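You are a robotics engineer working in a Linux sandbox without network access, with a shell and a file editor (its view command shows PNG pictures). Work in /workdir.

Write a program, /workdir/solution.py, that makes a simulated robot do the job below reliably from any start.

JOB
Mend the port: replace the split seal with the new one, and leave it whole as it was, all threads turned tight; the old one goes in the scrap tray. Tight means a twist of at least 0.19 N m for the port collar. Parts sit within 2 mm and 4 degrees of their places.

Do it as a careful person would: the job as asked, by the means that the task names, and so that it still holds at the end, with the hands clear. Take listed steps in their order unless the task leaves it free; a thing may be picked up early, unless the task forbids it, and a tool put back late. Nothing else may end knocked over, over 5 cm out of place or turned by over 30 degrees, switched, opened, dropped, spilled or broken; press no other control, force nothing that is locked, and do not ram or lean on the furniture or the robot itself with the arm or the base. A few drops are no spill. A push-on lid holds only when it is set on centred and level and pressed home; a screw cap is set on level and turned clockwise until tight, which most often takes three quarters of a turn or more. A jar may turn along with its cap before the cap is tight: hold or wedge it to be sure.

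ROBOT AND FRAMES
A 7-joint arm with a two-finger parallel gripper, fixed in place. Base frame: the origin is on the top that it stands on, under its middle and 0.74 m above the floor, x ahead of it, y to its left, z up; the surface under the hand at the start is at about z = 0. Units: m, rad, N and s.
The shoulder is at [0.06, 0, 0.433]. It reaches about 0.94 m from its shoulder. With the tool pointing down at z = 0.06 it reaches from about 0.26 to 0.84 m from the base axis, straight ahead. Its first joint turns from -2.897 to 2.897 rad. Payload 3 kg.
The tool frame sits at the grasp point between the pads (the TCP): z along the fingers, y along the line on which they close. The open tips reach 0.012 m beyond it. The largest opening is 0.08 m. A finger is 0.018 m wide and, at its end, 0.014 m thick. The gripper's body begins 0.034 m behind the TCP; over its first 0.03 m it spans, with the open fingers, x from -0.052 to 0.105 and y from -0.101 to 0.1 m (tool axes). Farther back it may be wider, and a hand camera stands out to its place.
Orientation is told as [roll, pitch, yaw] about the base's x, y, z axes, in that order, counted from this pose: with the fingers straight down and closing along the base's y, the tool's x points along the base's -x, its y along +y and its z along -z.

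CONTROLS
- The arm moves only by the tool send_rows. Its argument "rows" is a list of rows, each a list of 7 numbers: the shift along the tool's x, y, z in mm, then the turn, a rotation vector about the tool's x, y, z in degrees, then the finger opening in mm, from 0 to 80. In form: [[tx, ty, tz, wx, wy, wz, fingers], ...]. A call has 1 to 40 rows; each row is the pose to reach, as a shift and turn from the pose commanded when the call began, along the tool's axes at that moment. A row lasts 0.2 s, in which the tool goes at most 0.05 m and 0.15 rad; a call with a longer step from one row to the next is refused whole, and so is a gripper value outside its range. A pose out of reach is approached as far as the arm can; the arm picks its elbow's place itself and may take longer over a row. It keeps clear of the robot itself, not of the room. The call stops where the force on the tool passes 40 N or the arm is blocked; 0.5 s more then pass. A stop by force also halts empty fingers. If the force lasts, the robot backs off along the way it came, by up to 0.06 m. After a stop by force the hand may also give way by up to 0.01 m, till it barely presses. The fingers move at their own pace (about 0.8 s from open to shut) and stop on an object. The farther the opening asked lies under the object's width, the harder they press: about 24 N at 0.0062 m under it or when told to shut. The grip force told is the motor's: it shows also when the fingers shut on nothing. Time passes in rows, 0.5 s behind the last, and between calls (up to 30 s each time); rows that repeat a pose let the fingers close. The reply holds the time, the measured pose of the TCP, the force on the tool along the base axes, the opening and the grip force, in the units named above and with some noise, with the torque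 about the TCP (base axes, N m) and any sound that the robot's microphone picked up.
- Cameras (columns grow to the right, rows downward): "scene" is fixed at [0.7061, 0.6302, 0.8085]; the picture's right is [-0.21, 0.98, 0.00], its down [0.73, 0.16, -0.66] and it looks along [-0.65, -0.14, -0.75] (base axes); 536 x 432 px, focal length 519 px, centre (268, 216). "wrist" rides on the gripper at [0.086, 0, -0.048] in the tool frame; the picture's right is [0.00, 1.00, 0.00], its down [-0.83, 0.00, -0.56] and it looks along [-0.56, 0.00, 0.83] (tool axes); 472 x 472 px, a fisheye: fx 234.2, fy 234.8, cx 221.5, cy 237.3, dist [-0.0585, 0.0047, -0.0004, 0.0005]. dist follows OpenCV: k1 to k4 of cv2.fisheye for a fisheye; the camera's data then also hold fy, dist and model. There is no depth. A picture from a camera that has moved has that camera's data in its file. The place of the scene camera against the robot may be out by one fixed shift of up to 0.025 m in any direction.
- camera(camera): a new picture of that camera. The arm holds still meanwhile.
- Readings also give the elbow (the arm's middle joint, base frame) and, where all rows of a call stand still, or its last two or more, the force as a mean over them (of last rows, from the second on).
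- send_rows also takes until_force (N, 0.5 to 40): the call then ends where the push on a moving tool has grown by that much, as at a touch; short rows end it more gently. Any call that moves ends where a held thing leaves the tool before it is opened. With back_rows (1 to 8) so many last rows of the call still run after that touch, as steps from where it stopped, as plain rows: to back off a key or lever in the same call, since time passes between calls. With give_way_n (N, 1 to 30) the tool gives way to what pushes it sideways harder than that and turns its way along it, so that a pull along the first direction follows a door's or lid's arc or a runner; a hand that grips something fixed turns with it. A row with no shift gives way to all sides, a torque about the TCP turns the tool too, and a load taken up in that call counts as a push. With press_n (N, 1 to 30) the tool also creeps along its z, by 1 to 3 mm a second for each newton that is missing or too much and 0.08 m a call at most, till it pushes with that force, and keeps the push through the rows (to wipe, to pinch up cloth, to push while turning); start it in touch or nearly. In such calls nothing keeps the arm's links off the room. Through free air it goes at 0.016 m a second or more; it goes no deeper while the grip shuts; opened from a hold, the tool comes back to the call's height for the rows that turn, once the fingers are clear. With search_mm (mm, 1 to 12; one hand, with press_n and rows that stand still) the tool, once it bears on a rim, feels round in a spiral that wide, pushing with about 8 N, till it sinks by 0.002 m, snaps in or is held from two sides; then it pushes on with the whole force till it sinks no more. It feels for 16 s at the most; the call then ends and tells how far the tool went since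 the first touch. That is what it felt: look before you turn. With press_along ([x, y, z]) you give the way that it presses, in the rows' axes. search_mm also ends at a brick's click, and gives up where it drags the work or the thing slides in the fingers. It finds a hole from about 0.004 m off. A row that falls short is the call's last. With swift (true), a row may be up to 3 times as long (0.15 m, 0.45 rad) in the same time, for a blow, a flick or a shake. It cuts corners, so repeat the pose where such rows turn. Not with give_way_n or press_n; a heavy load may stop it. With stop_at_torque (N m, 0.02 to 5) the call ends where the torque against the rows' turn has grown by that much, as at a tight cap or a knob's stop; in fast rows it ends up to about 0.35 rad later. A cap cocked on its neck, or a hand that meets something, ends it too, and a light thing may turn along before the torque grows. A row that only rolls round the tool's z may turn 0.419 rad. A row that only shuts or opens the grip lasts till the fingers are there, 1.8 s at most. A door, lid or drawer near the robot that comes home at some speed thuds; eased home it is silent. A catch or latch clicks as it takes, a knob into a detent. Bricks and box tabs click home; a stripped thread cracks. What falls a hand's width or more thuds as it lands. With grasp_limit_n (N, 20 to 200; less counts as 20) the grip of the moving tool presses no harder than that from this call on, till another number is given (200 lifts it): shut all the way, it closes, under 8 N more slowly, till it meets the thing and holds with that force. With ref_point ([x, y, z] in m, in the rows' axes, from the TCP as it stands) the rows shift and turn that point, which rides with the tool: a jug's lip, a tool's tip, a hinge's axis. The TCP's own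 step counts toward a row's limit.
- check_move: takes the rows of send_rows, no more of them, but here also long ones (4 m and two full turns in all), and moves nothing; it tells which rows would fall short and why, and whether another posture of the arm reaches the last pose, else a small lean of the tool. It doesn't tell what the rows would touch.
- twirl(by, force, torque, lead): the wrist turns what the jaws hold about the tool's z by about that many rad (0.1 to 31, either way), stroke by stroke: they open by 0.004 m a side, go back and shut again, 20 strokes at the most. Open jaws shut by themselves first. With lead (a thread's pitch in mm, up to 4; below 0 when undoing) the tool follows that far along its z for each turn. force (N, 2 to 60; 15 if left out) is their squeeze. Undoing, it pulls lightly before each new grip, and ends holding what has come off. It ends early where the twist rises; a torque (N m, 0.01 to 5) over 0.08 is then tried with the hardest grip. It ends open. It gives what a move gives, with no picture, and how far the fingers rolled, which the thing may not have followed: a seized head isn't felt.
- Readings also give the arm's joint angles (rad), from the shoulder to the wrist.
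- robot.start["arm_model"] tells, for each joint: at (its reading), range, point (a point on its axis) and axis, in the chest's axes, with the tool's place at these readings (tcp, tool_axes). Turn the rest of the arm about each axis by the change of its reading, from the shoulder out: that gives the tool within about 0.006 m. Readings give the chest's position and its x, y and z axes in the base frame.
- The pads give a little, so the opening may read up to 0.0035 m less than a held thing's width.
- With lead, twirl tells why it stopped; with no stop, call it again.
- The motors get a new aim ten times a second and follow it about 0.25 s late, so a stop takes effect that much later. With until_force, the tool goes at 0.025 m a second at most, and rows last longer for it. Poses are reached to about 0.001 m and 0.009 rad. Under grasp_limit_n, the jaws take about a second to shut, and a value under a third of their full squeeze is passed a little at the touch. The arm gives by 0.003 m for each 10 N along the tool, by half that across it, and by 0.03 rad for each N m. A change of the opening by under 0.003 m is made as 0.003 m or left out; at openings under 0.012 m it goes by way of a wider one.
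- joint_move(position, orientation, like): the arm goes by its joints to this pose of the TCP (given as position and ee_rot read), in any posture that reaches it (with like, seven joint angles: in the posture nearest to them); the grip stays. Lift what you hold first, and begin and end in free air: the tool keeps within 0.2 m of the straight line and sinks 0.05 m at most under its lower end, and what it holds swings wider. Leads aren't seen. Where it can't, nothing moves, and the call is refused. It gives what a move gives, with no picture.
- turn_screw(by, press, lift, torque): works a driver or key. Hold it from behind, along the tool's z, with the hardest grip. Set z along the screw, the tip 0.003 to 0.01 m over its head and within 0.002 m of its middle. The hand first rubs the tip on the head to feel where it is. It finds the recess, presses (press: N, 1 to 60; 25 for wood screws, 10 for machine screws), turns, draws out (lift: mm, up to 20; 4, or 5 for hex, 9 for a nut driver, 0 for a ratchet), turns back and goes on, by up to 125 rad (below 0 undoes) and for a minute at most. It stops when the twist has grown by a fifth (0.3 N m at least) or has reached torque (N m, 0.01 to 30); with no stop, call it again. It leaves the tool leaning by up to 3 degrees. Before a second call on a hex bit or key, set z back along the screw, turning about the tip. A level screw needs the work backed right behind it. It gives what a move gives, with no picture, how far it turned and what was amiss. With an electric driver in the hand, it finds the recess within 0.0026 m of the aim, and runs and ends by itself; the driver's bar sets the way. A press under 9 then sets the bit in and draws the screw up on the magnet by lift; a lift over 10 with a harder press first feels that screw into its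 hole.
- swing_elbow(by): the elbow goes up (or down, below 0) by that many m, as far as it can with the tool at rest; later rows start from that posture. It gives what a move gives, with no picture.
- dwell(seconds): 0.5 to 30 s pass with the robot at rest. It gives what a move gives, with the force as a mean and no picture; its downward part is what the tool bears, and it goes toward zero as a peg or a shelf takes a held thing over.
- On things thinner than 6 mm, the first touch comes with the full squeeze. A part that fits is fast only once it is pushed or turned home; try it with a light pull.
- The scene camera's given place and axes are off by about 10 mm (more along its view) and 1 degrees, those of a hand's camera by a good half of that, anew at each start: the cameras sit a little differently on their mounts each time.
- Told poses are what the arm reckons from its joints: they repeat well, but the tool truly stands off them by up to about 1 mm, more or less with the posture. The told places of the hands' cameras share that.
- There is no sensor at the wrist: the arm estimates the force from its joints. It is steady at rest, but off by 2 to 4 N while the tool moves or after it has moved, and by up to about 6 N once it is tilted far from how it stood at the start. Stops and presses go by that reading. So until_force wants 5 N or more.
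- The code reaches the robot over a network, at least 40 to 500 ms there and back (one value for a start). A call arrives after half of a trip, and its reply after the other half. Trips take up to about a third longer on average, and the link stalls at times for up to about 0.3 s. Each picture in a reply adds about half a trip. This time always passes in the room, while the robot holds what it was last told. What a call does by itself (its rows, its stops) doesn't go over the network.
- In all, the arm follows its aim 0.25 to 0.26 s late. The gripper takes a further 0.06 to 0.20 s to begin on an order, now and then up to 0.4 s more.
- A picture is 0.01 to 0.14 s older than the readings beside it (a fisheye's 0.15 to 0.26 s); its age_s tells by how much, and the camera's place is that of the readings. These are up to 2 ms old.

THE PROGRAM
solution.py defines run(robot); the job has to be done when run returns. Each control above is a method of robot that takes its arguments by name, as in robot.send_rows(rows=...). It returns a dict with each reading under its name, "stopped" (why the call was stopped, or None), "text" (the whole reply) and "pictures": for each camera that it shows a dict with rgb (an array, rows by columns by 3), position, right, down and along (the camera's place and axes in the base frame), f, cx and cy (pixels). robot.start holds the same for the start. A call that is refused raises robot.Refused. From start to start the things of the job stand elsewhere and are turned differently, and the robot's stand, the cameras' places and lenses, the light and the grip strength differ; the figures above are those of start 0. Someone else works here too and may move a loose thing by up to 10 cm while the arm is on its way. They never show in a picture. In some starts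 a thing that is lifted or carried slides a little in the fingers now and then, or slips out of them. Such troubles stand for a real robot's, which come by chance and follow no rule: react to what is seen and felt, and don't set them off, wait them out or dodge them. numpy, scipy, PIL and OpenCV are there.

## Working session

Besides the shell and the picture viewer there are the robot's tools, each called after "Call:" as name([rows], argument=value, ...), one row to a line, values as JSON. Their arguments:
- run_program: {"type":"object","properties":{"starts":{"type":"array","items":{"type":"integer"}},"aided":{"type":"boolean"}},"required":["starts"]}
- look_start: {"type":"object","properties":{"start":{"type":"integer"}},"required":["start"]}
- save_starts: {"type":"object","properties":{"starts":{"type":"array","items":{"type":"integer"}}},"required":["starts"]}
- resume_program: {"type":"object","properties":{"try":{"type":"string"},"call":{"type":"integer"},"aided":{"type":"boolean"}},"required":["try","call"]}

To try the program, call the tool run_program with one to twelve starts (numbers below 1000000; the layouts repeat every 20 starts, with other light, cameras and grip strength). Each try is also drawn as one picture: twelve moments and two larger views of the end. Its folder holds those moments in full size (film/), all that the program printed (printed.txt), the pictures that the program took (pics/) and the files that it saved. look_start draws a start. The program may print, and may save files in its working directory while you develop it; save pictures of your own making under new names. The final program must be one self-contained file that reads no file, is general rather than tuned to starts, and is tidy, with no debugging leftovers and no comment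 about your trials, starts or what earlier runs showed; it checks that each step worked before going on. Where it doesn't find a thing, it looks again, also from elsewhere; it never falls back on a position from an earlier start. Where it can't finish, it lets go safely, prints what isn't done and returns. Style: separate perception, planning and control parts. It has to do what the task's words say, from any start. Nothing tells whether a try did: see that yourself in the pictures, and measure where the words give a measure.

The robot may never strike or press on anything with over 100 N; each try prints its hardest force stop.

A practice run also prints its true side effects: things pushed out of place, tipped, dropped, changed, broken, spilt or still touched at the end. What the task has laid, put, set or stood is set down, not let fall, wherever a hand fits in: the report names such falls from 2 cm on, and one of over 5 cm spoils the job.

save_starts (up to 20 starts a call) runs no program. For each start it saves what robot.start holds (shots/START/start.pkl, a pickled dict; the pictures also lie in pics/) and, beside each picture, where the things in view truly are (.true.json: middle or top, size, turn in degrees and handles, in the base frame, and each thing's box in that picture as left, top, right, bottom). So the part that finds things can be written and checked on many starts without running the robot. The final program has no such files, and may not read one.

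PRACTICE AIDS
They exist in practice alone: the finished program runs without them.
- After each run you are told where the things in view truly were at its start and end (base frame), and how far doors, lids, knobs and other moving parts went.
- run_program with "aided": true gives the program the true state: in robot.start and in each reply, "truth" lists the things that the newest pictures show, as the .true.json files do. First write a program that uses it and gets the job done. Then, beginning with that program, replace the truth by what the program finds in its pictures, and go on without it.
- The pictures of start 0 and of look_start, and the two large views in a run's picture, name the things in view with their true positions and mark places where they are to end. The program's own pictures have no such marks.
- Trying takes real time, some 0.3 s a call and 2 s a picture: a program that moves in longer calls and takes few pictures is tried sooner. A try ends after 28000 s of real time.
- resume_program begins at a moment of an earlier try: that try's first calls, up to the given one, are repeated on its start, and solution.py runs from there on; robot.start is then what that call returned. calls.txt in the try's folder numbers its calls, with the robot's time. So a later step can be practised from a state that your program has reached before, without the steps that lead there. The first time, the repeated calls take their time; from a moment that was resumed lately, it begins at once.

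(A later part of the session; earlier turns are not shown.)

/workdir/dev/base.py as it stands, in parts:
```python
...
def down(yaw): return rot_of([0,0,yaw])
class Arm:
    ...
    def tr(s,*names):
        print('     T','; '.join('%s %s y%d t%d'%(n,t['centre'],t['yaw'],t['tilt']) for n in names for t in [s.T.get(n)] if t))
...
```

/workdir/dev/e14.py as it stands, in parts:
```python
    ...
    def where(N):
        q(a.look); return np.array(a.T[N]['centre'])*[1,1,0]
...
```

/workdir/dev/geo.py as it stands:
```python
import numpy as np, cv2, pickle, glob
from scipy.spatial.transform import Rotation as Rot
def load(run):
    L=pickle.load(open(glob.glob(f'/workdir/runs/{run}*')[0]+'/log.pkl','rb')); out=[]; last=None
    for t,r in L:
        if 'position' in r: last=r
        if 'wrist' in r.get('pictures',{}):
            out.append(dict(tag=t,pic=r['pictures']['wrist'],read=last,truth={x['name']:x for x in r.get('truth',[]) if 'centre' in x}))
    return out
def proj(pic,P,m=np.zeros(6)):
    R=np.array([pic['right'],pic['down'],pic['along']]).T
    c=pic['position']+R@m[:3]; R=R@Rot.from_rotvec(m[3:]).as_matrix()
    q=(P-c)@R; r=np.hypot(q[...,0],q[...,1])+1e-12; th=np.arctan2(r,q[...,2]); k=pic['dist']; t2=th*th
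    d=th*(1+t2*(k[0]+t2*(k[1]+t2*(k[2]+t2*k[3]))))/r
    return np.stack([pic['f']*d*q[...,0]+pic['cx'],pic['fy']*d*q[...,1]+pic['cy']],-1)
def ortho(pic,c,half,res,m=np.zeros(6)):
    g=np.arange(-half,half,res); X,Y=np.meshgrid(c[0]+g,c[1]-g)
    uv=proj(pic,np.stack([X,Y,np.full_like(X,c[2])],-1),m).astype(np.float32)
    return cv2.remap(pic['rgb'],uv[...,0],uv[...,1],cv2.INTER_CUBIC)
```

View /workdir/dev/v.png

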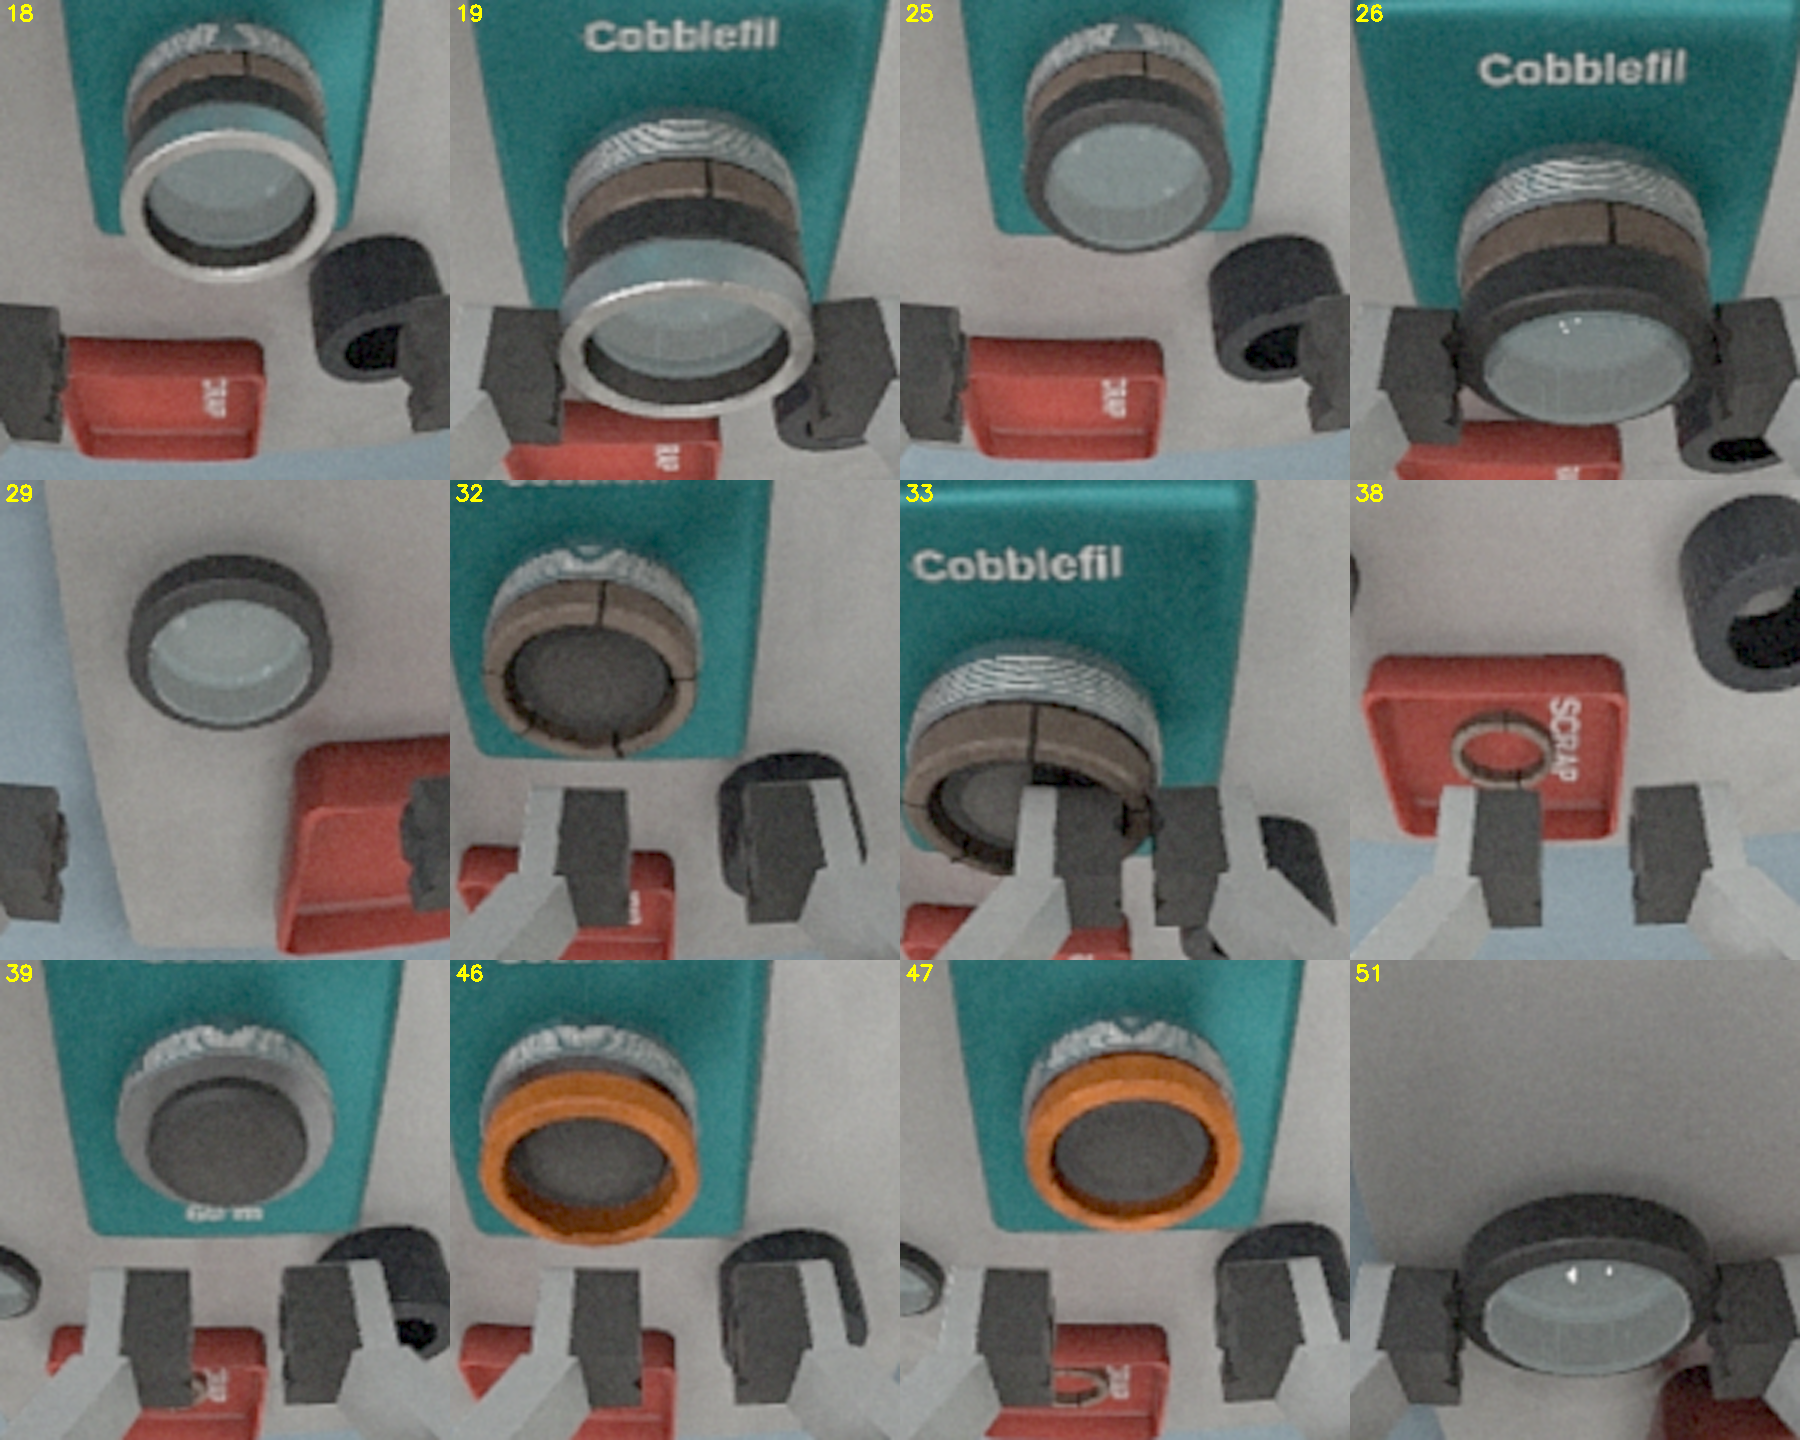

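```bash
cd /workdir; cat > dev/t6.py <<'E'
import sys; sys.path.insert(0,'dev')
from geo import *
import pickle,json
np.set_printoptions(precision=2,suppress=True,linewidth=200)
def feat(rgb):
    l=np.log(rgb.astype(float)+8); return np.stack([l.mean(-1),l[...,0]-l[...,1],l[...,2]-l[...,1]],-1)
for s in range(20):
    st=pickle.load(open(f'shots/{s}/start.pkl','rb')); o=[]
    for cam in ('scene','wrist'):
        im=cv2.GaussianBlur(st['pictures'][cam]['rgb'],(0,0),1); F=feat(im)
        j=json.load(open(glob.glob(f'shots/{s}/pics/*{cam}.true.json')[0])); j=j if isinstance(j,list) else j['things']; T={t['name']:t for t in j if 'centre' in t}
        def box(n):
            if n not in T or 'box' not in T[n]: return np.full((1,3),np.nan)
            l,t,r,b=[int(v) for v in T[n]['box']]; return F[max(t,0):b,max(l,0):r].reshape(-1,3)
        med=lambda f,m: np.median(f[m],0) if m.sum()>5 else np.full(3,np.nan)
        h=box('teal dive housing'); lf=box('housing port leaflet'); tr=box('scrap tray'); ns=box('new seal')
        o.append('%s H%s g%s L%s T%s N%s'%(cam[0],med(h,h[:,1]<-.5),med(h,(abs(h[:,1])<.2)&(h[:,0]>4.3)),med(lf,lf[:,1]<-.5),med(tr,tr[:,1]>.5),med(ns,ns[:,2]<-.3)))
    print(s,' | '.join(o))
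for run in ('019_start12','019_start6'):
    L=load(run); m=np.array([-4.1,-1.8,-7.8,.66*17.45,.79*17.45,.6*17.45] if '12' in run else [5,-3.9,-9.9,-5.6,6.1,-6.5])/1e3
    for i,z,n in ((5,.093,'port collar'),(16,.089,'port window'),(23,.081,'port window'),(30,.072,'teal dive housing'),(37,.064,'teal dive housing'),(47,.072,'new seal'),(15,.043,'port collar'),(22,.016,'silver pressure ring'),(29,.02,'port window'),(39,.016,'new seal'),(36,.02,'split seal')):
        d=L[i]; c=np.array(d['truth'][n]['centre'],float); c[2]=z
        F=feat(ortho(d['pic'],c,0.04,0.0005,m)); g=np.arange(-40,40,.5); r=np.hypot(*np.meshgrid(g,g))
        print(d['tag'][:20].ljust(20),*[np.median(F[(r>a)&(r<b)],0) for a,b in ((0,10),(17,19),(22,24),(30,38))])
E
python3 dev/t6.py 2>&1 | sed 's/\[nan nan nan\]/-/g'
```

```text
0 s H[ 4.09 -0.93  0.07] g[ 4.99 -0.06  0.04] L- T[ 4.57  0.72 -0.01] N- | w H[ 4.32 -1.01  0.02] g[ 5.01 -0.04 -0.02] L- T[ 4.37  0.85 -0.09] N-
1 s H[ 4.4  -0.98  0.08] g[ 5.04 -0.03  0.03] L- T[ 4.42  0.75 -0.03] N- | w H[ 4.27 -1.02  0.09] g[ 4.97 -0.1   0.04] L- T[ 4.22  0.89 -0.05] N-
2 s H[ 4.5  -0.94  0.02] g[ 5.04 -0.05 -0.01] L- T- N- | w H[ 3.79 -1.02  0.03] g[ 4.94 -0.01 -0.04] L- T- N[ 4.5   0.56 -0.38]
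3 s H[ 4.36 -1.    0.04] g[ 5.04 -0.01  0.01] L[ 4.13 -0.62  0.01] T[ 4.29  0.77 -0.05] N[ 4.31  0.58 -0.31] | w H[ 4.21 -1.04  0.06] g[ 4.95 -0.09  0.02] L[ 4.17 -0.66  0.03] T[ 4.14  0.92 -0.07] N-
4 s H[ 4.03 -0.91  0.05] g[ 4.97 -0.01  0.01] L[ 4.16 -0.62  0.01] T[ 4.43  0.78 -0.05] N[ 4.29  0.62 -0.34] | w H[ 4.2  -0.95  0.05] g[ 4.53 -0.12  0.02] L[ 4.11 -0.61  0.01] T[ 4.11  1.02 -0.11] N[ 4.5   0.5  -0.31]
5 s H[ 4.14 -1.    0.05] g[ 4.9  -0.07  0.02] L- T[ 4.28  0.67 -0.04] N- | w H[ 4.14 -0.95  0.05] g[ 4.95 -0.05  0.01] L- T[ 4.2   0.89 -0.07] N-
6 s H[ 4.58 -0.98  0.01] g[ 5.11 -0.04 -0.02] L- T[ 4.41  0.76 -0.09] N- | w H[ 4.06 -0.99  0.06] g[ 4.94 -0.08  0.02] L- T[ 4.24  0.89 -0.07] N-
7 s H[ 4.48 -0.92  0.05] g[ 5.04 -0.03  0.  ] L[ 4.14 -0.63  0.  ] T- N- | w H[ 3.83 -0.95  0.09] g[ 4.75 -0.11  0.03] L[ 4.05 -0.58  0.04] T- N[ 4.47  0.46 -0.32]
8 s H[ 4.08 -0.9   0.03] g[ 4.87  0.01 -0.02] L[ 4.18 -0.6  -0.01] T[ 4.4   0.82 -0.07] N[ 4.35  0.58 -0.31] | w H[ 3.92 -0.97  0.02] g[ 4.6   0.01 -0.02] L[ 4.16 -0.58 -0.01] T[ 4.05  1.06 -0.14] N[ 4.21  0.56 -0.33]
9 s H[ 4.06 -0.95  0.02] g[ 4.79 -0.03 -0.02] L[ 4.21 -0.63  0.  ] T[ 4.29  0.83 -0.09] N[ 4.53  0.49 -0.32] | w H[ 4.14 -0.98  0.01] g[ 4.58 -0.12 -0.01] L[ 4.15 -0.61 -0.01] T[ 4.16  1.   -0.12] N[ 4.24  0.57 -0.34]
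10 s H[ 4.37 -0.93  0.01] g[ 4.99  0.04 -0.03] L- T[ 4.24  0.82 -0.09] N[ 4.41  0.55 -0.33] | w H[ 4.38 -0.99  0.06] g[ 5.01 -0.03  0.01] L- T[ 4.15  0.94 -0.08] N[ 4.4   0.56 -0.41]
11 s H[ 3.63 -0.97  0.03] g[ 4.74 -0.03 -0.02] L[ 3.84 -0.66  0.  ] T[ 3.98  0.8  -0.09] N[ 4.03  0.59 -0.32] | w H[ 4.12 -1.   -0.03] g[ 4.85  0.   -0.07] L[ 3.98 -0.62 -0.05] T[ 3.98  1.03 -0.18] N[ 4.54  0.5  -0.34]
12 s H[ 4.08 -0.93  0.06] g[ 4.89 -0.03  0.01] L[ 4.06 -0.63  0.01] T- N- | w H[ 3.84 -0.9   0.02] g[ 4.63 -0.01 -0.02] L[ 4.13 -0.57 -0.02] T- N[ 4.57  0.52 -0.31]
13 s H[ 4.04 -0.94  0.04] g[ 5.   -0.05 -0.01] L[ 4.18 -0.67  0.  ] T[ 4.39  0.73 -0.07] N[ 4.21  0.57 -0.36] | w H[ 4.26 -0.95  0.03] g[ 4.63 -0.08 -0.01] L[ 4.23 -0.59 -0.01] T[ 4.16  1.04 -0.12] N[ 4.53  0.57 -0.37]
14 s H[ 4.41 -0.9   0.04] g[ 4.61 -0.1   0.01] L- T- N- | w H[ 3.98 -0.92  0.04] g[ 4.62 -0.12  0.  ] L- T- N-
15 s H[ 4.46 -0.99  0.07] g[ 5.11 -0.04  0.03] L- T- N- | w H[ 3.75 -1.01  0.06] g[ 4.85 -0.05  0.01] L- T- N[ 4.27  0.5  -0.31]
16 s H[ 4.5  -0.94 -0.01] g[ 5.13  0.01 -0.04] L- T[ 4.37  0.78 -0.11] N- | w H[ 3.86 -1.09  0.08] g[ 4.82 -0.12  0.02] L- T[ 4.15  0.89 -0.06] N-
17 s H- g- L- T- N- | w H- g- L- T- N-
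18 s H[ 3.53 -0.95  0.06] g[ 4.6  -0.04  0.  ] L[ 3.67 -0.69  0.02] T- N[ 4.25  0.59 -0.44] | w H[ 3.85 -0.93  0.06] g[ 4.84 -0.03  0.02] L[ 3.97 -0.74  0.04] T- N-
19 s H[ 4.44 -0.92  0.04] g[ 5.06  0.01 -0.01] L- T[ 4.43  0.76 -0.06] N- | w H[ 4.08 -0.91  0.05] g[ 4.98 -0.03  0.  ] L- T[ 4.46  0.71 -0.04] N-
cal                  [ 4.49 -0.14  0.  ] [ 3.83 -0.03  0.05] [ 3.71 -0.03  0.05] [ 4.67  0.   -0.02]
stack:silver pressur [ 4.58 -0.14  0.  ] [ 5.24  0.01 -0.03] [ 4.25 -1.08  0.02] [ 4.72 -0.01 -0.02]
stack:port window    [ 4.54 -0.14  0.  ] [ 4.01  0.   -0.02] [ 4.26 -1.09  0.02] [ 4.63 -0.57 -0.01]
stack:split seal     [3.24 0.03 0.  ] [ 4.48  0.15 -0.12] [ 4.27 -1.09  0.02] [ 4.59 -0.99  0.  ]
stack:spigot         [3.28 0.03 0.03] [ 4.96 -0.01  0.  ] [ 4.37 -1.07  0.02] [ 4.57 -1.01  0.  ]
stack:new seal       [3.31 0.03 0.  ] [ 4.55  0.73 -0.68] [ 4.37 -1.08  0.02] [ 4.64 -0.99  0.  ]
over:port collar     [ 4.35  0.01 -0.02] [ 3.94 -0.03  0.04] [ 3.84 -0.03  0.04] [ 4.92  0.01 -0.03]
over:silver pressure [ 4.91  0.01 -0.02] [ 5.11  0.01 -0.03] [ 4.87  0.01 -0.03] [ 4.92  0.01 -0.03]
over:port window     [ 4.67 -0.1  -0.01] [ 3.9   0.   -0.02] [ 4.68  0.01 -0.02] [ 4.77  0.02 -0.03]
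over:new seal        [ 5.03  0.03 -0.03] [ 4.6   0.7  -0.61] [ 5.01  0.01 -0.02] [ 5.06  0.01 -0.03]
over:split seal      [ 3.92  0.88 -0.11] [ 4.21  0.18 -0.13] [ 3.79  0.9  -0.11] [ 3.83  0.91 -0.11]
cal                  [ 4.66 -0.22  0.04] [ 4.03 -0.12  0.09] [ 4.   -0.13  0.09] [ 4.91 -0.08  0.02]
stack:silver pressur [ 4.66 -0.22  0.04] [ 5.17 -0.07  0.01] [ 4.55 -1.15  0.06] [ 4.88 -0.08  0.03]
stack:port window    [ 4.47 -0.23  0.04] [ 4.04 -0.09  0.03] [ 4.27 -1.19  0.06] [ 4.68 -0.33  0.04]
stack:split seal     [ 3.41 -0.07  0.07] [ 4.56  0.06 -0.07] [ 4.34 -1.18  0.06] [ 4.74 -0.93  0.05]
stack:spigot         [ 3.46 -0.06  0.08] [ 5.01 -0.09  0.04] [ 4.41 -1.17  0.06] [ 4.67 -1.11  0.05]
stack:new seal       [ 3.34 -0.06  0.07] [ 4.58  0.65 -0.65] [ 4.35 -1.18  0.06] [ 4.74 -0.99  0.05]
over:port collar     [ 4.38 -0.08  0.02] [ 3.87 -0.12  0.08] [ 3.85 -0.13  0.09] [ 4.95 -0.07  0.02]
over:silver pressure [ 4.95 -0.07  0.02] [ 5.   -0.07  0.02] [ 4.92 -0.08  0.02] [ 4.98 -0.07  0.02]
over:port window     [ 4.83 -0.19  0.04] [ 4.07 -0.09  0.03] [ 4.85 -0.07  0.02] [ 4.92 -0.07  0.02]
over:new seal        [ 5.14 -0.06  0.02] [ 4.66  0.6  -0.51] [ 5.02 -0.07  0.02] [ 5.12 -0.07  0.02]
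over:split seal      [ 4.14  0.78 -0.06] [ 4.33  0.1  -0.08] [ 4.    0.77 -0.05] [ 4.04  0.79 -0.05]
```

```bash
mkdir -p /workdir/src; cd /workdir; cat > src/a_head.py <<'E'
"""Replace the split seal in the port of a dive housing.

The port is a stack of round parts on the housing's neck: seal, window,
pressure ring and the collar that is screwed over them.  The program takes the
stack apart, lays the split seal in the scrap tray, builds the stack up again
on the new seal and turns the collar tight.

Perception fits the outlines of the parts to pictures of the wrist camera,
planning picks grasps, set-down places and ways that keep the hand clear,
control drives the arm, and the job ties them together and checks each step.
Lengths are in metres and in the base frame, angles in radians.
"""
from collections import namedtuple
from functools import cached_property

import cv2
import numpy as np
from scipy.optimize import least_squares
from scipy.spatial.transform import Rotation

# =============================================================================
# The things of the job
# =============================================================================

# A part is a short tube.  `bore` is the radius of its hole and `lip` the depth
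# of that hole's wall, `foot` a boss under the tube, `seat` the height of its
# middle in the finished port, and `depth` how far the tips reach down its side.
Part = namedtuple("Part", "name colour radius bore height lip foot seat depth soft")
COLLAR = Part("port collar", "dark", 0.0255, 0.0165, 0.035, 0.004, 0.0, 0.0755, 0.020, False)
RING = Part("pressure ring", "pale", 0.020, 0.016, 0.008, 0.008, 0.0, 0.085, 0.0067, False)
WINDOW = Part("port window", "dark", 0.020, 0.0155, 0.009, 0.0, 0.003, 0.0765, 0.0075, False)
SPLIT_SEAL = Part("split seal", "brown", 0.020, 0.016, 0.008, 0.008, 0.0, 0.068, 0.005, True)
NEW_SEAL = SPLIT_SEAL._replace(name="new seal", colour="orange")
NECK = Part("bare neck", "pale", 0.0207, 0.015, 0.006, 0.0, 0.0, 0.061, 0.0, False)

BOARD_TOP = 0.008
HOUSING_HALF, HOUSING_TOP = (0.048, 0.035), 0.058
NEST_HALF, NEST_TOP = (0.056, 0.043), 0.015
SPIGOT_TOP = 0.069
TRAY_HALF, TRAY_FLOOR, TRAY_RIM = 0.045, 0.012, 0.030
THREAD_PITCH = 0.0015

SHOULDER = np.array([0.06, 0.0, 0.433])
TIP = 0.0123                # the tips reach this far beyond the TCP
CAMERA_BACK = 0.086         # the wrist camera stands this far out along the tool's x

# =============================================================================
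# Geometry
# =============================================================================

UP = np.array([0.0, 0.0, 1.0])
HAND_DOWN = np.diag([-1.0, 1.0, -1.0])

Pose = namedtuple("Pose", "position axes")      # of the tool; the axes are columns
Spot = namedtuple("Spot", "centre axis")        # of a part


def norm(vectors):
    return np.linalg.norm(vectors, axis=-1)


def dot(a, b):
    return (a * b).sum(-1)


def unit(vectors):
    return vectors / (norm(vectors)[..., None] + 1e-12)


def wrap(angle):
    return (angle + np.pi) % (2 * np.pi) - np.pi


def heading(yaw):
    return np.stack([np.cos(yaw), np.sin(yaw), np.zeros_like(yaw)], -1)


def at_height(point, z):
    return np.array([point[0], point[1], z])


def apart(a, b):
    """Level distance between points."""
    return norm((a - b)[..., :2])


def turn(vector):
    return Rotation.from_rotvec(vector).as_matrix()


def swing(a, b):
    """The shortest rotation vector that takes direction a to direction b."""
    normal = np.cross(a, b)
    return unit(normal) * np.arctan2(norm(normal), a @ b)


def tilt(axis):
    return np.arccos(np.clip(axis[2], -1.0, 1.0))


def upright(position, yaw):
    """The tool pose with the fingers straight down."""
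    return Pose(np.asarray(position, float), turn(yaw * UP) @ HAND_DOWN)


def yaw_and_lean(pose):
    """Split an orientation into a turn about the vertical and a lean after it."""
    lean = swing(-UP, pose.axes[:, 2])
    level = turn(-lean) @ pose.axes @ HAND_DOWN
    return np.arctan2(level[1, 0], level[0, 0]), lean


def shifted(pose, shift):
    return Pose(pose.position + shift, pose.axes)


def grid(middle, reach, step):
    """A level square of points round `middle`, rows along y and columns along x."""
    ticks = np.arange(-reach, reach + step / 2, step)
    x, y = np.meshgrid(ticks, ticks)
    return middle + np.stack([x, y, np.zeros_like(x)], -1)


def box_points(low, high, step):
    """Points over the faces of a box."""
    ticks = [np.linspace(a, b, int(np.ceil((b - a) / step)) + 1) for a, b in zip(low, high)]
    points = np.stack(np.meshgrid(*ticks), -1).reshape(-1, 3)
    return points[((points == low) | (points == high)).any(1)]


def finger_points(opening):
    """The two fingers, each as points in the tool frame."""
    side = opening / 2
    finger = np.vstack([box_points((-0.009, side, -0.008), (0.009, side + 0.014, TIP), 0.005),
                        box_points((-0.010, side + 0.003, -0.034), (0.010, side + 0.026, -0.012), 0.008)])
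    return finger, finger * (1, -1, 1)


PALM_POINTS = np.vstack([box_points((-0.020, -0.102, -0.065), (0.020, 0.102, -0.034), 0.011),
                         box_points((-0.034, -0.102, -0.105), (0.034, 0.102, -0.065), 0.017)])
HAND_POINTS = np.vstack([PALM_POINTS,
                         box_points((-0.053, -0.021, -0.100), (-0.020, 0.021, -0.044), 0.011),
                         box_points((0.020, -0.021, -0.100), (0.106, 0.021, -0.047), 0.011),
                         box_points((-0.060, -0.060, -0.260), (0.060, 0.060, -0.105), 0.030)])


E
cat > src/b_perception.py <<'E'
# =============================================================================
# Perception
# =============================================================================

# Colour classes by log brightness, log red/green and log blue/green, each
# counted from the grey of the board.
COLOURS = {
    "teal": lambda light, red, blue: red < -0.75,
    "greenish": lambda light, red, blue: (red < -0.45) & (blue < 0.15),
    "red": lambda light, red, blue: (red > 0.5) & (blue > -0.3 * red),
    "orange": lambda light, red, blue: (red > 0.33) & (blue < -0.4 * red),
    "brown": lambda light, red, blue: (abs(red - 0.22) < 0.15) & (blue < -0.04) & (light < 0.0),
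    "dark": lambda light, red, blue: (light < -0.55) & (abs(red + 0.06) < 0.15) & (blue > -0.06),
    "pale": lambda light, red, blue: (light > -0.55) & (abs(red + 0.03) < 0.1) & (abs(blue) < 0.07),
}
NEUTRAL = np.array([4.9, -0.03, 0.0])

Fit = namedtuple("Fit", "spot edge colour")     # with the shares of outline and colour that match
Marks = namedtuple("Marks", "points pixels normals")


class View:
    """A picture and the means to look up points of the room in it.

    Pixels are complex numbers, column + 1j * row.  `mount` is the shift and
    the turn, in camera axes, from the camera's told place to its true one.
    """

    def __init__(self, picture, mount=np.zeros(6), grey=NEUTRAL, tool=None, opening=0.0):
        self.picture, self.mount, self.grey = picture, mount, grey
        self.tool, self.opening = tool, opening
        self.told_axes = np.array([picture["right"], picture["down"], picture["along"]]).T
        self.rgb = cv2.GaussianBlur(picture["rgb"].astype(np.float32), (0, 0), 0.7)

    @property
    def eye(self):
        return self.picture["position"] + self.told_axes @ self.mount[:3]

    def project(self, points):
        lens = self.picture
        seen = (points - self.eye) @ (self.told_axes @ turn(self.mount[3:]))
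        side = np.hypot(seen[..., 0], seen[..., 1]) + 1e-12
        if "dist" in lens:
            angle = np.minimum(np.arctan2(side, seen[..., 2]), 1.8)
            scale = angle * np.polyval([*lens["dist"][::-1], 1.0], angle ** 2) / side
        else:
            scale = 1.0 / np.maximum(seen[..., 2], 1e-3)
        return (lens["cx"] + lens["f"] * scale * seen[..., 0]
                + 1j * (lens["cy"] + lens.get("fy", lens["f"]) * scale * seen[..., 1]))

    @staticmethod
    def lookup(image, pixels):
        rows = np.clip(np.rint(pixels.imag), 0, image.shape[0] - 1).astype(int)
        columns = np.clip(np.rint(pixels.real), 0, image.shape[1] - 1).astype(int)
        return image[rows, columns]

    @cached_property
    def clear(self):
        """Where the picture shows the room, rather than its border or the hand."""
        mask = np.zeros(self.rgb.shape[:2], np.uint8)
        mask[2:-2, 2:-2] = 1
        if self.tool is not None:
            rows, columns = np.indices(mask.shape)
            mask[np.hypot(columns - self.picture["cx"], rows - self.picture["cy"]) > self.picture["f"]] = 0
            for points in (*finger_points(self.opening), PALM_POINTS[PALM_POINTS[:, 2] > -0.04]):
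                pixels = self.project(self.tool.position + points @ self.tool.axes.T)
                corners = np.stack([pixels.real, pixels.imag], -1).astype(np.int32)
                cv2.fillConvexPoly(mask, cv2.convexHull(corners), 0)
            mask[int(pixels.imag.max()):] = 0
        return mask > 0

    @cached_property
    def tones(self):
        red, green, blue = np.moveaxis(np.log(self.rgb + 8.0), -1, 0)
        return np.stack([(red + green + blue) / 3, red - green, blue - green], -1)

    def shows(self, colour, points):
        """Whether the picture has this colour at each point."""
        pixels = self.project(points)
        tones = self.lookup(self.tones, pixels) - self.grey
        return COLOURS[colour](*np.moveaxis(tones, -1, 0)) & self.lookup(self.clear, pixels)

    @cached_property
    def edges(self):
        """Edge maps from blurred to sharp: up to 1 long, at twice the gradient's angle."""
        level = np.sqrt(self.rgb + 8.0)
        gradient = cv2.Sobel(level, -1, 1, 0) + 1j * cv2.Sobel(level, -1, 0, 1)
        power = (abs(gradient) ** 2).sum(-1)
        floor = 5.0 * np.median(power[self.clear])
        field = (gradient ** 2).sum(-1) / (cv2.dilate(power, np.ones((3, 3))) + floor) * self.clear

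        def blurred(sigma):
            return (cv2.GaussianBlur(field.real, (0, 0), sigma)
                    + 1j * cv2.GaussianBlur(field.imag, (0, 0), sigma)) * max(sigma, 1.0)
        return {"coarse": blurred(2.4), "medium": blurred(1.2), "fine": field}


def rim(part, centres, axes, eye, count):
    """Axes turned toward the eye, directions round the rim, and the eye's distance from the axis."""
    sight = eye - centres
    axes = axes * np.where(dot(sight, axes) < 0, -1.0, 1.0)[:, None]
    across = unit(np.cross(axes, sight + 1e-7))
    toward = np.cross(across, axes)
    offset = dot(sight, toward)
    graze = np.arccos(part.radius / np.maximum(offset, part.radius))
    angles = np.tile((np.arange(count) + 0.5) * 2 * np.pi / count, (len(centres), 1))
    angles = np.column_stack([angles, graze, -graze])[..., None]
    return axes[:, None], np.cos(angles) * toward[:, None] + np.sin(angles) * across[:, None], offset


def outline(part, centres, axes, eye, count):
    """Points on the outline of a part in many spots, and the short step along it at each."""
    axes, radial, offset = rim(part, centres, axes, eye, count)
    radial, grazing = radial[:, :count], radial[:, count:]
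    centres = centres[:, None]
    face = centres + axes * part.height / 2
    around = np.cross(axes, radial) * 2 * np.pi / count

    wall_seen = dot(eye - face, radial) > part.radius
    outer = face + part.radius * radial - wall_seen[..., None] * axes * part.height

    deep = face + part.bore * radial - axes * part.lip
    sight = eye - deep
    mouth = deep + sight * (part.lip / np.maximum(dot(sight, axes), 1e-6))[..., None]
    inner = deep + (norm(mouth - face) > part.bore)[..., None] * axes * part.lip

    sides = [centres + part.radius * grazing + axes * part.height * share for share in (-0.33, 0.0, 0.33)]
    side_step = np.repeat(axes * part.height / 3 * (offset > 1.5 * part.radius)[:, None, None], 6, 1)
    return (np.concatenate([outer, inner, *sides], 1),
            np.concatenate([part.radius * around, 0.6 * part.bore * around, side_step], 1))


def edge_match(view, part, centres, axes, sharpness, count=24):
    """For each spot, the share of the outline that lies on edges of the picture."""
    points, steps = outline(part, centres, axes, view.eye, count)
    pixels = view.project(points)
    along = view.project(points + 0.01 * steps) - pixels
    length = abs(along) + 1e-12
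    agreement = -(view.lookup(view.edges[sharpness], pixels) * (along / length).conj() ** 2).real
    seen = (length * view.lookup(view.clear, pixels)).sum(1)
    return (length * agreement).sum(1) / np.maximum(seen, 0.6 * length.sum(1))


def colour_match(view, part, centres, axes, count=16):
    """For each spot, the share of the part's near face that has its colour."""
    axes, radial, _ = rim(part, centres, axes, view.eye, count)
    points = centres[:, None] + axes * (part.height / 2 - 0.001) + radial[:, :count] * (part.radius - 0.002)
    seen = view.lookup(view.clear, view.project(points)).sum(1)
    return view.shows(part.colour, points).sum(1) / np.maximum(seen, 0.6 * count)


def merit(views, part, centres, axes, sharpness, count=24):
    edge = np.mean([edge_match(view, part, centres, axes, sharpness, count) for view in views], 0)
    colour = np.mean([colour_match(view, part, centres, axes) for view in views], 0)
    return edge * (0.3 + 0.7 * colour) + (0.0 if part.colour == "pale" else 0.2) * colour


def mark_edges(view, part, spot, reach):
    """Pair points of the part's outline with the strongest edge within `reach` pixels of each."""
    points, steps = (array[0] for array in outline(part, spot.centre[None], spot.axis[None], view.eye, 72))
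    pixels = view.project(points)
    along = view.project(points + 0.01 * steps) - pixels
    normals = 1j * along / (abs(along) + 1e-12)
    offsets = np.arange(-reach - 0.75, reach + 0.8, 0.25)
    probes = pixels[:, None] + offsets * normals[:, None]
    profile = cv2.remap(view.rgb, probes.real.astype(np.float32), probes.imag.astype(np.float32), cv2.INTER_LINEAR)
    strength, offsets = norm(profile[:, 6:] - profile[:, :-6]), offsets[3:-3]
    best, peak = strength.argmax(1), strength.max(1)
    weight = np.maximum(strength - 0.8 * peak[:, None], 0) * (abs(offsets - offsets[best, None]) < 1.3) + 1e-9
    found = pixels + normals * dot(weight, offsets) / weight.sum(1)
    good = (peak > 4) & (best > 0) & (best < len(offsets) - 1) & (abs(along) > 0) & view.lookup(view.clear, found)
    return Marks(points[good], found[good], normals[good])


def misses(view, marks, points):
    return ((view.project(points) - marks.pixels) * marks.normals.conj()).real


def refine(views, part, spot, may_tilt=0.1):
    """Settle a part's spot on the edges that the views show."""
    for reach in (3.0, 2.0, 2.0):
        marks = [mark_edges(view, part, spot, reach) for view in views]

        def residuals(change):
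            rotation = turn(change[3:] * may_tilt)
            return np.concatenate([change] + [
                misses(view, mark, spot.centre + 0.003 * change[:3] + (mark.points - spot.centre) @ rotation.T)
                for view, mark in zip(views, marks)])
        change = least_squares(residuals, np.zeros(6), loss="cauchy", f_scale=0.6, max_nfev=25).x
        spot = Spot(spot.centre + 0.003 * change[:3], turn(change[3:] * may_tilt) @ spot.axis)
    return judge(views, part, spot)


def judge(views, part, spot):
    centres, axes = spot.centre[None], spot.axis[None]
    return Fit(spot, min(edge_match(view, part, centres, axes, "fine", 72)[0] for view in views),
               np.mean([colour_match(view, part, centres, axes, 48)[0] for view in views]))


def fit_part(views, part, guess, spread, most_tilt):
    """The best fit of a part within `spread` (per base axis) and `most_tilt` of a guessed spot."""
    random = np.random.default_rng(0)
    count = 5000 if most_tilt > 0.7 else 1500
    centres = guess.centre + random.uniform(-1, 1, (count, 3)) * spread
    leans = most_tilt * random.uniform(0, 1, (count, 1)) ** 1.5 * unit(random.normal(size=(count, 3)))
    axes = Rotation.from_rotvec(leans).apply(guess.axis)
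    for sharpness, keep, shift in (("coarse", 60, 0.002), ("coarse", 40, 0.0015), ("medium", 25, 0.001),
                                   ("medium", 10, 0.0005), ("fine", 1, 0.0)):
        best = np.argsort(-merit(views, part, centres, axes, sharpness))[:keep]
        parents = np.tile(best, 900 // keep)
        noise = random.normal(size=(2, len(parents), 3)) * (np.arange(len(parents)) >= keep)[:, None]
        centres = centres[parents] + shift * noise[0]
        axes = unit(axes[parents] + shift * min(50.0, 200 * most_tilt) * noise[1])
    axis = axes[0] if axes[0] @ guess.axis > 0 else -axes[0]
    return refine(views, part, Spot(centres[0], axis), min(0.1, most_tilt))


def likely_places(view, part, centres, count):
    """The few of many trial places that look most like the part lying level, best first."""
    centres = centres[view.lookup(view.clear, view.project(centres))]
    scores = np.concatenate([np.zeros(0)] + [merit([view], part, chunk, np.tile(UP, (len(chunk), 1)), "coarse", 16)
                             for chunk in np.array_split(centres, len(centres) // 4000 + 1) if len(chunk)])
    places = []
    while len(places) < count and scores.max(initial=0.0) > 0.12:
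        places.append(centres[scores.argmax()])
        scores[apart(centres, places[-1]) < 0.02] = 0.0
    return places


def calibrate(views, guess):
    """Find the camera's true mount from views of the collar on the port.

    Returns the mount, the port's place and the median miss in pixels.
    """
    mount = np.zeros(6)
    spots = [fit_part([view], COLLAR, Spot(guess, UP), 0.018, 0.0).spot for view in views]
    for reach in (2.0, 3.0, 2.0, 2.0):
        marks = [mark_edges(view, COLLAR, spot, reach) for view, spot in zip(views, spots)]

        def residuals(unknown):
            centre = guess + 0.005 * at_height(unknown[6:], 0.0)
            for view in views:
                view.mount = unknown[:6] * np.repeat([0.005, 0.01], 3)
            return np.concatenate([0.5 * unknown[:6]] + [misses(view, mark, mark.points - spot.centre + centre)
                                                         for view, mark, spot in zip(views, marks, spots)])
        rough = least_squares(residuals, np.zeros(8), loss="soft_l1").x
        unknown = least_squares(residuals, rough, loss="cauchy", f_scale=0.6).x
        miss = np.median(abs(residuals(unknown)))
        mount, guess = views[0].mount, guess + 0.005 * at_height(unknown[6:], 0.0)
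        spots = [Spot(guess, UP)] * len(views)
    return mount, guess, miss


Patch = namedtuple("Patch", "centre yaw length width")


def colour_patches(view, colour, middle, reach, least_area):
    """Rectangles round the patches of a colour on the level plane through `middle`."""
    step = 0.002
    points = grid(middle, reach, step)
    mask = cv2.morphologyEx(view.shows(colour, points).astype(np.uint8), cv2.MORPH_CLOSE, np.ones((5, 5)))
    patches = []
    for contour in cv2.findContours(mask, cv2.RETR_EXTERNAL, cv2.CHAIN_APPROX_SIMPLE)[0]:
        if cv2.contourArea(cv2.convexHull(contour)) * step ** 2 > least_area:
            centre, (a, b), angle = cv2.minAreaRect(contour)
            patches.append(Patch(points[0, 0] + step * at_height(centre, 0.0),
                                 np.radians(angle + 90 * (b > a)), step * max(a, b), step * min(a, b)))
    return patches


def housing_patches(view):
    """Teal patches of about the housing's size, those with most bare board round them first."""
    def board_round(patch):
        ring = at_height(patch.centre, BOARD_TOP) + 0.1 * heading(np.linspace(0, 2 * np.pi, 60))
        return view.shows("pale", ring).mean() + view.shows("teal", grid(patch.centre, 0.04, 0.004)).mean()
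    patches = colour_patches(view, "teal", at_height(SHOULDER, 0.05), 0.9, 0.003)
    return sorted((patch for patch in patches if patch.length < 0.2), key=board_round, reverse=True)


def board_grey(view, port):
    ring = at_height(port, BOARD_TOP) + 0.1 * heading(np.linspace(0, 2 * np.pi, 200))
    return np.median(view.lookup(view.tones, view.project(ring)), 0)


def leaflet_side(view, port, yaw):
    """The direction from the port to the leaflet, told by its greenish prints, or None."""
    points = grid(at_height(port, 0.06), 0.35, 0.005)
    across = heading(yaw + np.pi / 2)
    prints = (points[view.shows("greenish", points)] - port) @ across
    counts = [(side * prints > 0.12).sum() for side in (1, -1)]
    return across * (1 if counts[0] > counts[1] else -1) if max(counts) > 30 else None


def tray_patch(view, middle, reach):
    patches = colour_patches(view, "red", at_height(middle, TRAY_RIM), reach, 0.005)
    patches = [patch for patch in patches if patch.width > 0.07 and patch.length < 0.13]
    return min(patches, key=lambda patch: apart(patch.centre, middle), default=None)


def bare_board(view, places, radius):
    """For each place, whether the view shows nothing but the board round it."""
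    disc = grid(np.zeros(3), radius, 0.005).reshape(-1, 3)
    return view.shows("pale", places[:, None] + disc[norm(disc) <= radius]).mean(1) > 0.97


E
cat src/a_head.py src/b_perception.py > dev/per.py
cat > dev/t7.py <<'E'
import sys,time; sys.path.insert(0,'dev')
from per import *
from geo import load
import pickle,json,glob
np.set_printoptions(precision=2,suppress=True,linewidth=200)
def tool(r): return Pose(np.array(r['position']),Rotation.from_euler('xyz',r['ee_rot']).as_matrix()@HAND_DOWN)
if __name__=='__main__':
  for s in range(20):
    st=pickle.load(open(f'shots/{s}/start.pkl','rb')); H=None
    for f in glob.glob(f'shots/{s}/pics/*.true.json'):
        j=json.load(open(f)); j=j if isinstance(j,list) else j['things']
        for t in j:
            if t['name'] in('teal dive housing','port collar') and 'centre' in t: H=np.array(t['centre'])
    o=[]
    for v in (View(st['pictures']['scene']),View(st['pictures']['wrist'],tool=tool(st),opening=st['finger_gap'])):
        P=housing_patches(v); o.append(' '.join('(%d %dx%d)'%(apart(p.centre,H if H is not None else 0*UP)*1e3,p.length*1e3,p.width*1e3) for p in P))
    print(s,' | '.join(o))
  for run in ('019_start12','019_start6','019_start8'):
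    L=load(run); V=[View(d['pic'],tool=tool(d['read']),opening=d['read']['finger_gap']) for d in L]
    p=housing_patches(V[1])[0]; g=board_grey(V[1],p.centre); print(p,g,leaflet_side(V[1],p.centre,p.yaw),tray_patch(V[1],p.centre,.4))
    for v in V: v.grey=g
    t=time.time(); m,c,miss=calibrate(V[2:11],at_height(p.centre,COLLAR.seat)); print(m[:3]*1e3,np.degrees(m[3:]),c*1e3,miss,time.time()-t,L[5]['truth']['port collar']['centre'])
    pickle.dump((m,g),open('dev/cal_%s.pkl'%run,'wb'))
E
python3 dev/t7.py
```

```text
0 (4 112x76) | (5 91x66)
1 (18 96x68) | (10 90x68)
2 (26 97x70) | (32 96x88)
3 (14 92x68) | (5 94x66)
4 (16 109x75) | (5 90x64)
5 (6 80x72) | (6 90x72)
6 (3 98x70) | (19 90x78)
7 (7 92x66) | (25 115x68)
8 (22 110x75) | (12 94x66)
9 (22 98x72) | (8 96x68)
10 (13 93x67) | (11 89x65)
11 (7 114x89) | (2 91x65)
12 (32 106x72) | (2 107x69)
13 (23 117x79) | (2 91x63)
14 (32 92x70) | (23 106x64)
15 (7 92x66) | (17 93x92)
16 (6 94x68) | (21 90x86)
17 (20 110x83) | 
18 (29 107x84) | (12 114x90)
19 (21 90x66) | (16 90x80)
Patch(centre=array([0.53, 0.19, 0.05]), yaw=np.float64(0.0), length=0.08999998474121094, width=0.06399999237060547) [ 5.06  0.01 -0.03] [0. 1. 0.] Patch(centre=array([0.72, 0.16, 0.03]), yaw=np.float64(3.141592653589793), length=0.094, width=0.088)
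[-4.05 -1.59 -7.32] [0.91 0.76 0.58] [520.19 190.17  75.5 ] 0.5075442627938793 1.484894037246704 [0.52, 0.19, 0.076]
Patch(centre=array([0.52, 0.24, 0.05]), yaw=np.float64(3.141592653589793), length=0.088, width=0.064) [ 5.2  -0.07  0.02] [ 0.  1. -0.] Patch(centre=array([0.72, 0.21, 0.03]), yaw=np.float64(3.141592653589793), length=0.09, width=0.084)
[ 4.88 -2.84 -9.16] [ 0.43  0.4  -0.32] [519.12 240.45  75.5 ] 0.4062921837985443 1.3259596824645996 [0.52, 0.24, 0.076]
Patch(centre=array([0.51, 0.19, 0.05]), yaw=np.float64(3.141592653589793), length=0.094, width=0.068) [ 4.97  0.03 -0.02] [ 0.  1. -0.] Patch(centre=array([0.71, 0.16, 0.03]), yaw=np.float64(3.141592653589793), length=0.096, width=0.09)
[ 3.35  2.65 12.41] [-0.31  0.16 -0.04] [519.05 189.79  75.5 ] 0.5017335581338491 1.314499855041504 [0.52, 0.19, 0.076]
```

```bash
cd /workdir; cat > dev/t8.py <<'E'
import sys,time; sys.path.insert(0,'dev')
from t7 import *
import per
from scipy.optimize import least_squares
# free fit of mount + collar dimensions
for run in ('019_start12','019_start6','019_start8'):
    L=load(run); m,g=pickle.load(open('dev/cal_%s.pkl'%run,'rb'))
    V=[View(d['pic'],m,g,tool(d['read']),d['read']['finger_gap']) for d in L[2:12]]
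    c=at_height(L[5]['truth']['port collar']['centre'],COLLAR.seat); x=np.r_[m*100,0,0,0,0,0,0]
    for it in range(4):
        sp=Spot(c+at_height(x[6:8],0)*1e-3,UP); M=[mark_edges(v,COLLAR,sp,2.5) for v in V]
        def res(y,split=False):
            out=[]
            for v,k in zip(V,M):
                v.mount=y[:6]/100; q=k.points-sp.centre; r=norm(q[:,:2]); outer=r>.02; top=q[:,2]>0
                q=q+at_height(y[6:8],0)*1e-3+unit(q*[1,1,0])*np.where(outer,np.where(top,y[8],y[9]),y[10])[:,None]*1e-3+UP*(~top*y[11])[:,None]*1e-3
                e=misses(v,k,c+q); out.append((e[outer&top],e[outer&~top],e[~outer]) if split else e*np.where(outer,1,.2))
            return out if split else np.concatenate(out+[y[8:]*.3])
        x=least_squares(res,x,loss='cauchy',f_scale=.5).x; R=res(x,True)
    print(run,x[:3]*10,np.degrees(x[3:6]/100),'c',x[6:8],'dRtop,dRbot,dbore,dzbot',x[8:])
    for j in range(3): print('   ',np.array([np.median(abs(r[j])) if len(r[j]) else 0 for r in R]))
E
python3 dev/t8.py
```

```text
019_start12 [-4.14 -2.26 -7.55] [0.52 0.79 0.62] c [0.27 0.15] dRtop,dRbot,dbore,dzbot [-0.15 -0.18 -0.09  0.82]
    [0.11 0.18 0.13 0.13 0.13 0.24 0.31 0.21 0.09 0.93]
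    [0.   0.   0.39 0.   0.27 0.   0.37 0.   0.2  0.67]
    [2.05 0.84 1.22 0.84 1.09 1.33 0.8  1.06 1.04 1.1 ]
019_start6 [ 4.97 -4.56 -9.48] [-0.52  0.34 -0.38] c [-0.88  0.45] dRtop,dRbot,dbore,dzbot [-0.22 -0.48 -0.11  0.35]
    [0.11 0.11 0.09 0.19 0.31 0.25 0.13 0.35 0.14 0.8 ]
    [0.   0.   0.37 0.   0.26 0.   0.19 0.   0.13 0.41]
    [2.02 0.48 1.32 0.51 1.03 1.2  1.55 1.47 1.2  0.62]
019_start8 [ 3.29  2.59 12.33] [-0.43  0.11  0.09] c [-0.99 -0.25] dRtop,dRbot,dbore,dzbot [-0.09 -0.31 -0.05  0.01]
    [0.29 0.2  0.2  0.18 0.4  1.09 0.19 0.17 0.7  1.11]
    [0.   0.   0.45 0.   0.13 0.   0.35 0.   0.99 0.31]
    [1.94 1.07 1.32 0.96 0.9  1.22 1.2  0.93 0.84 0.  ]
```

```bash
cd /workdir; cat > dev/ov.py <<'E'
import numpy as np, cv2
def overlay(S,view,part,spot,size=320,half=None,label='',marks=True):
    pts=S.outline(part,spot.centre[None],spot.axis[None],view.eye,72); pts=pts[0][0][S.norm(pts[1][0])>0]
    px=view.project(pts); c=px.mean(); h=half or max(30,1.35*abs(px-c).max()); k=size/(2*h)
    A=np.array([[k,0,-k*(c.real-h)],[0,k,-k*(c.imag-h)]]); im=cv2.warpAffine(view.picture['rgb'][:,:,::-1],A,(size,size),flags=cv2.INTER_CUBIC); im=(255*(im/255)**.7).astype(np.uint8)
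    f=lambda z:(int((z.real-c.real+h)*k*16),int((z.imag-c.imag+h)*k*16))
    for z in px: cv2.circle(im,f(z),16,(0,255,0),-1,cv2.LINE_AA,4)
    if marks:
        for z in S.mark_edges(view,part,spot,2.0).pixels: cv2.circle(im,f(z),12,(255,0,255),-1,cv2.LINE_AA,4)
    for i,l in enumerate(label.split('\n')): cv2.putText(im,l,(3,14+14*i),0,.45,(0,255,255),1,cv2.LINE_AA)
    return im
def sheet(ims,cols=6,name='dev/v.png'):
    ims=list(ims)
    while len(ims)%cols and len(ims)>cols: ims.append(np.zeros_like(ims[0]))
    cv2.imwrite(name,np.vstack([np.hstack(ims[r:r+cols]) for r in range(0,len(ims),cols)]))
E
cat >> dev/t8.py <<'E'
    from ov import *
    ims=globals().setdefault('ims',[]); ims+=[overlay(per,V[i],COLLAR,Spot(c+at_height(x[6:8],0)*1e-3,UP),450) for i in (3,6,8,9)]
sheet(ims,4)
E
python3 dev/t8.py >/dev/null
```

```text
(no output)
```

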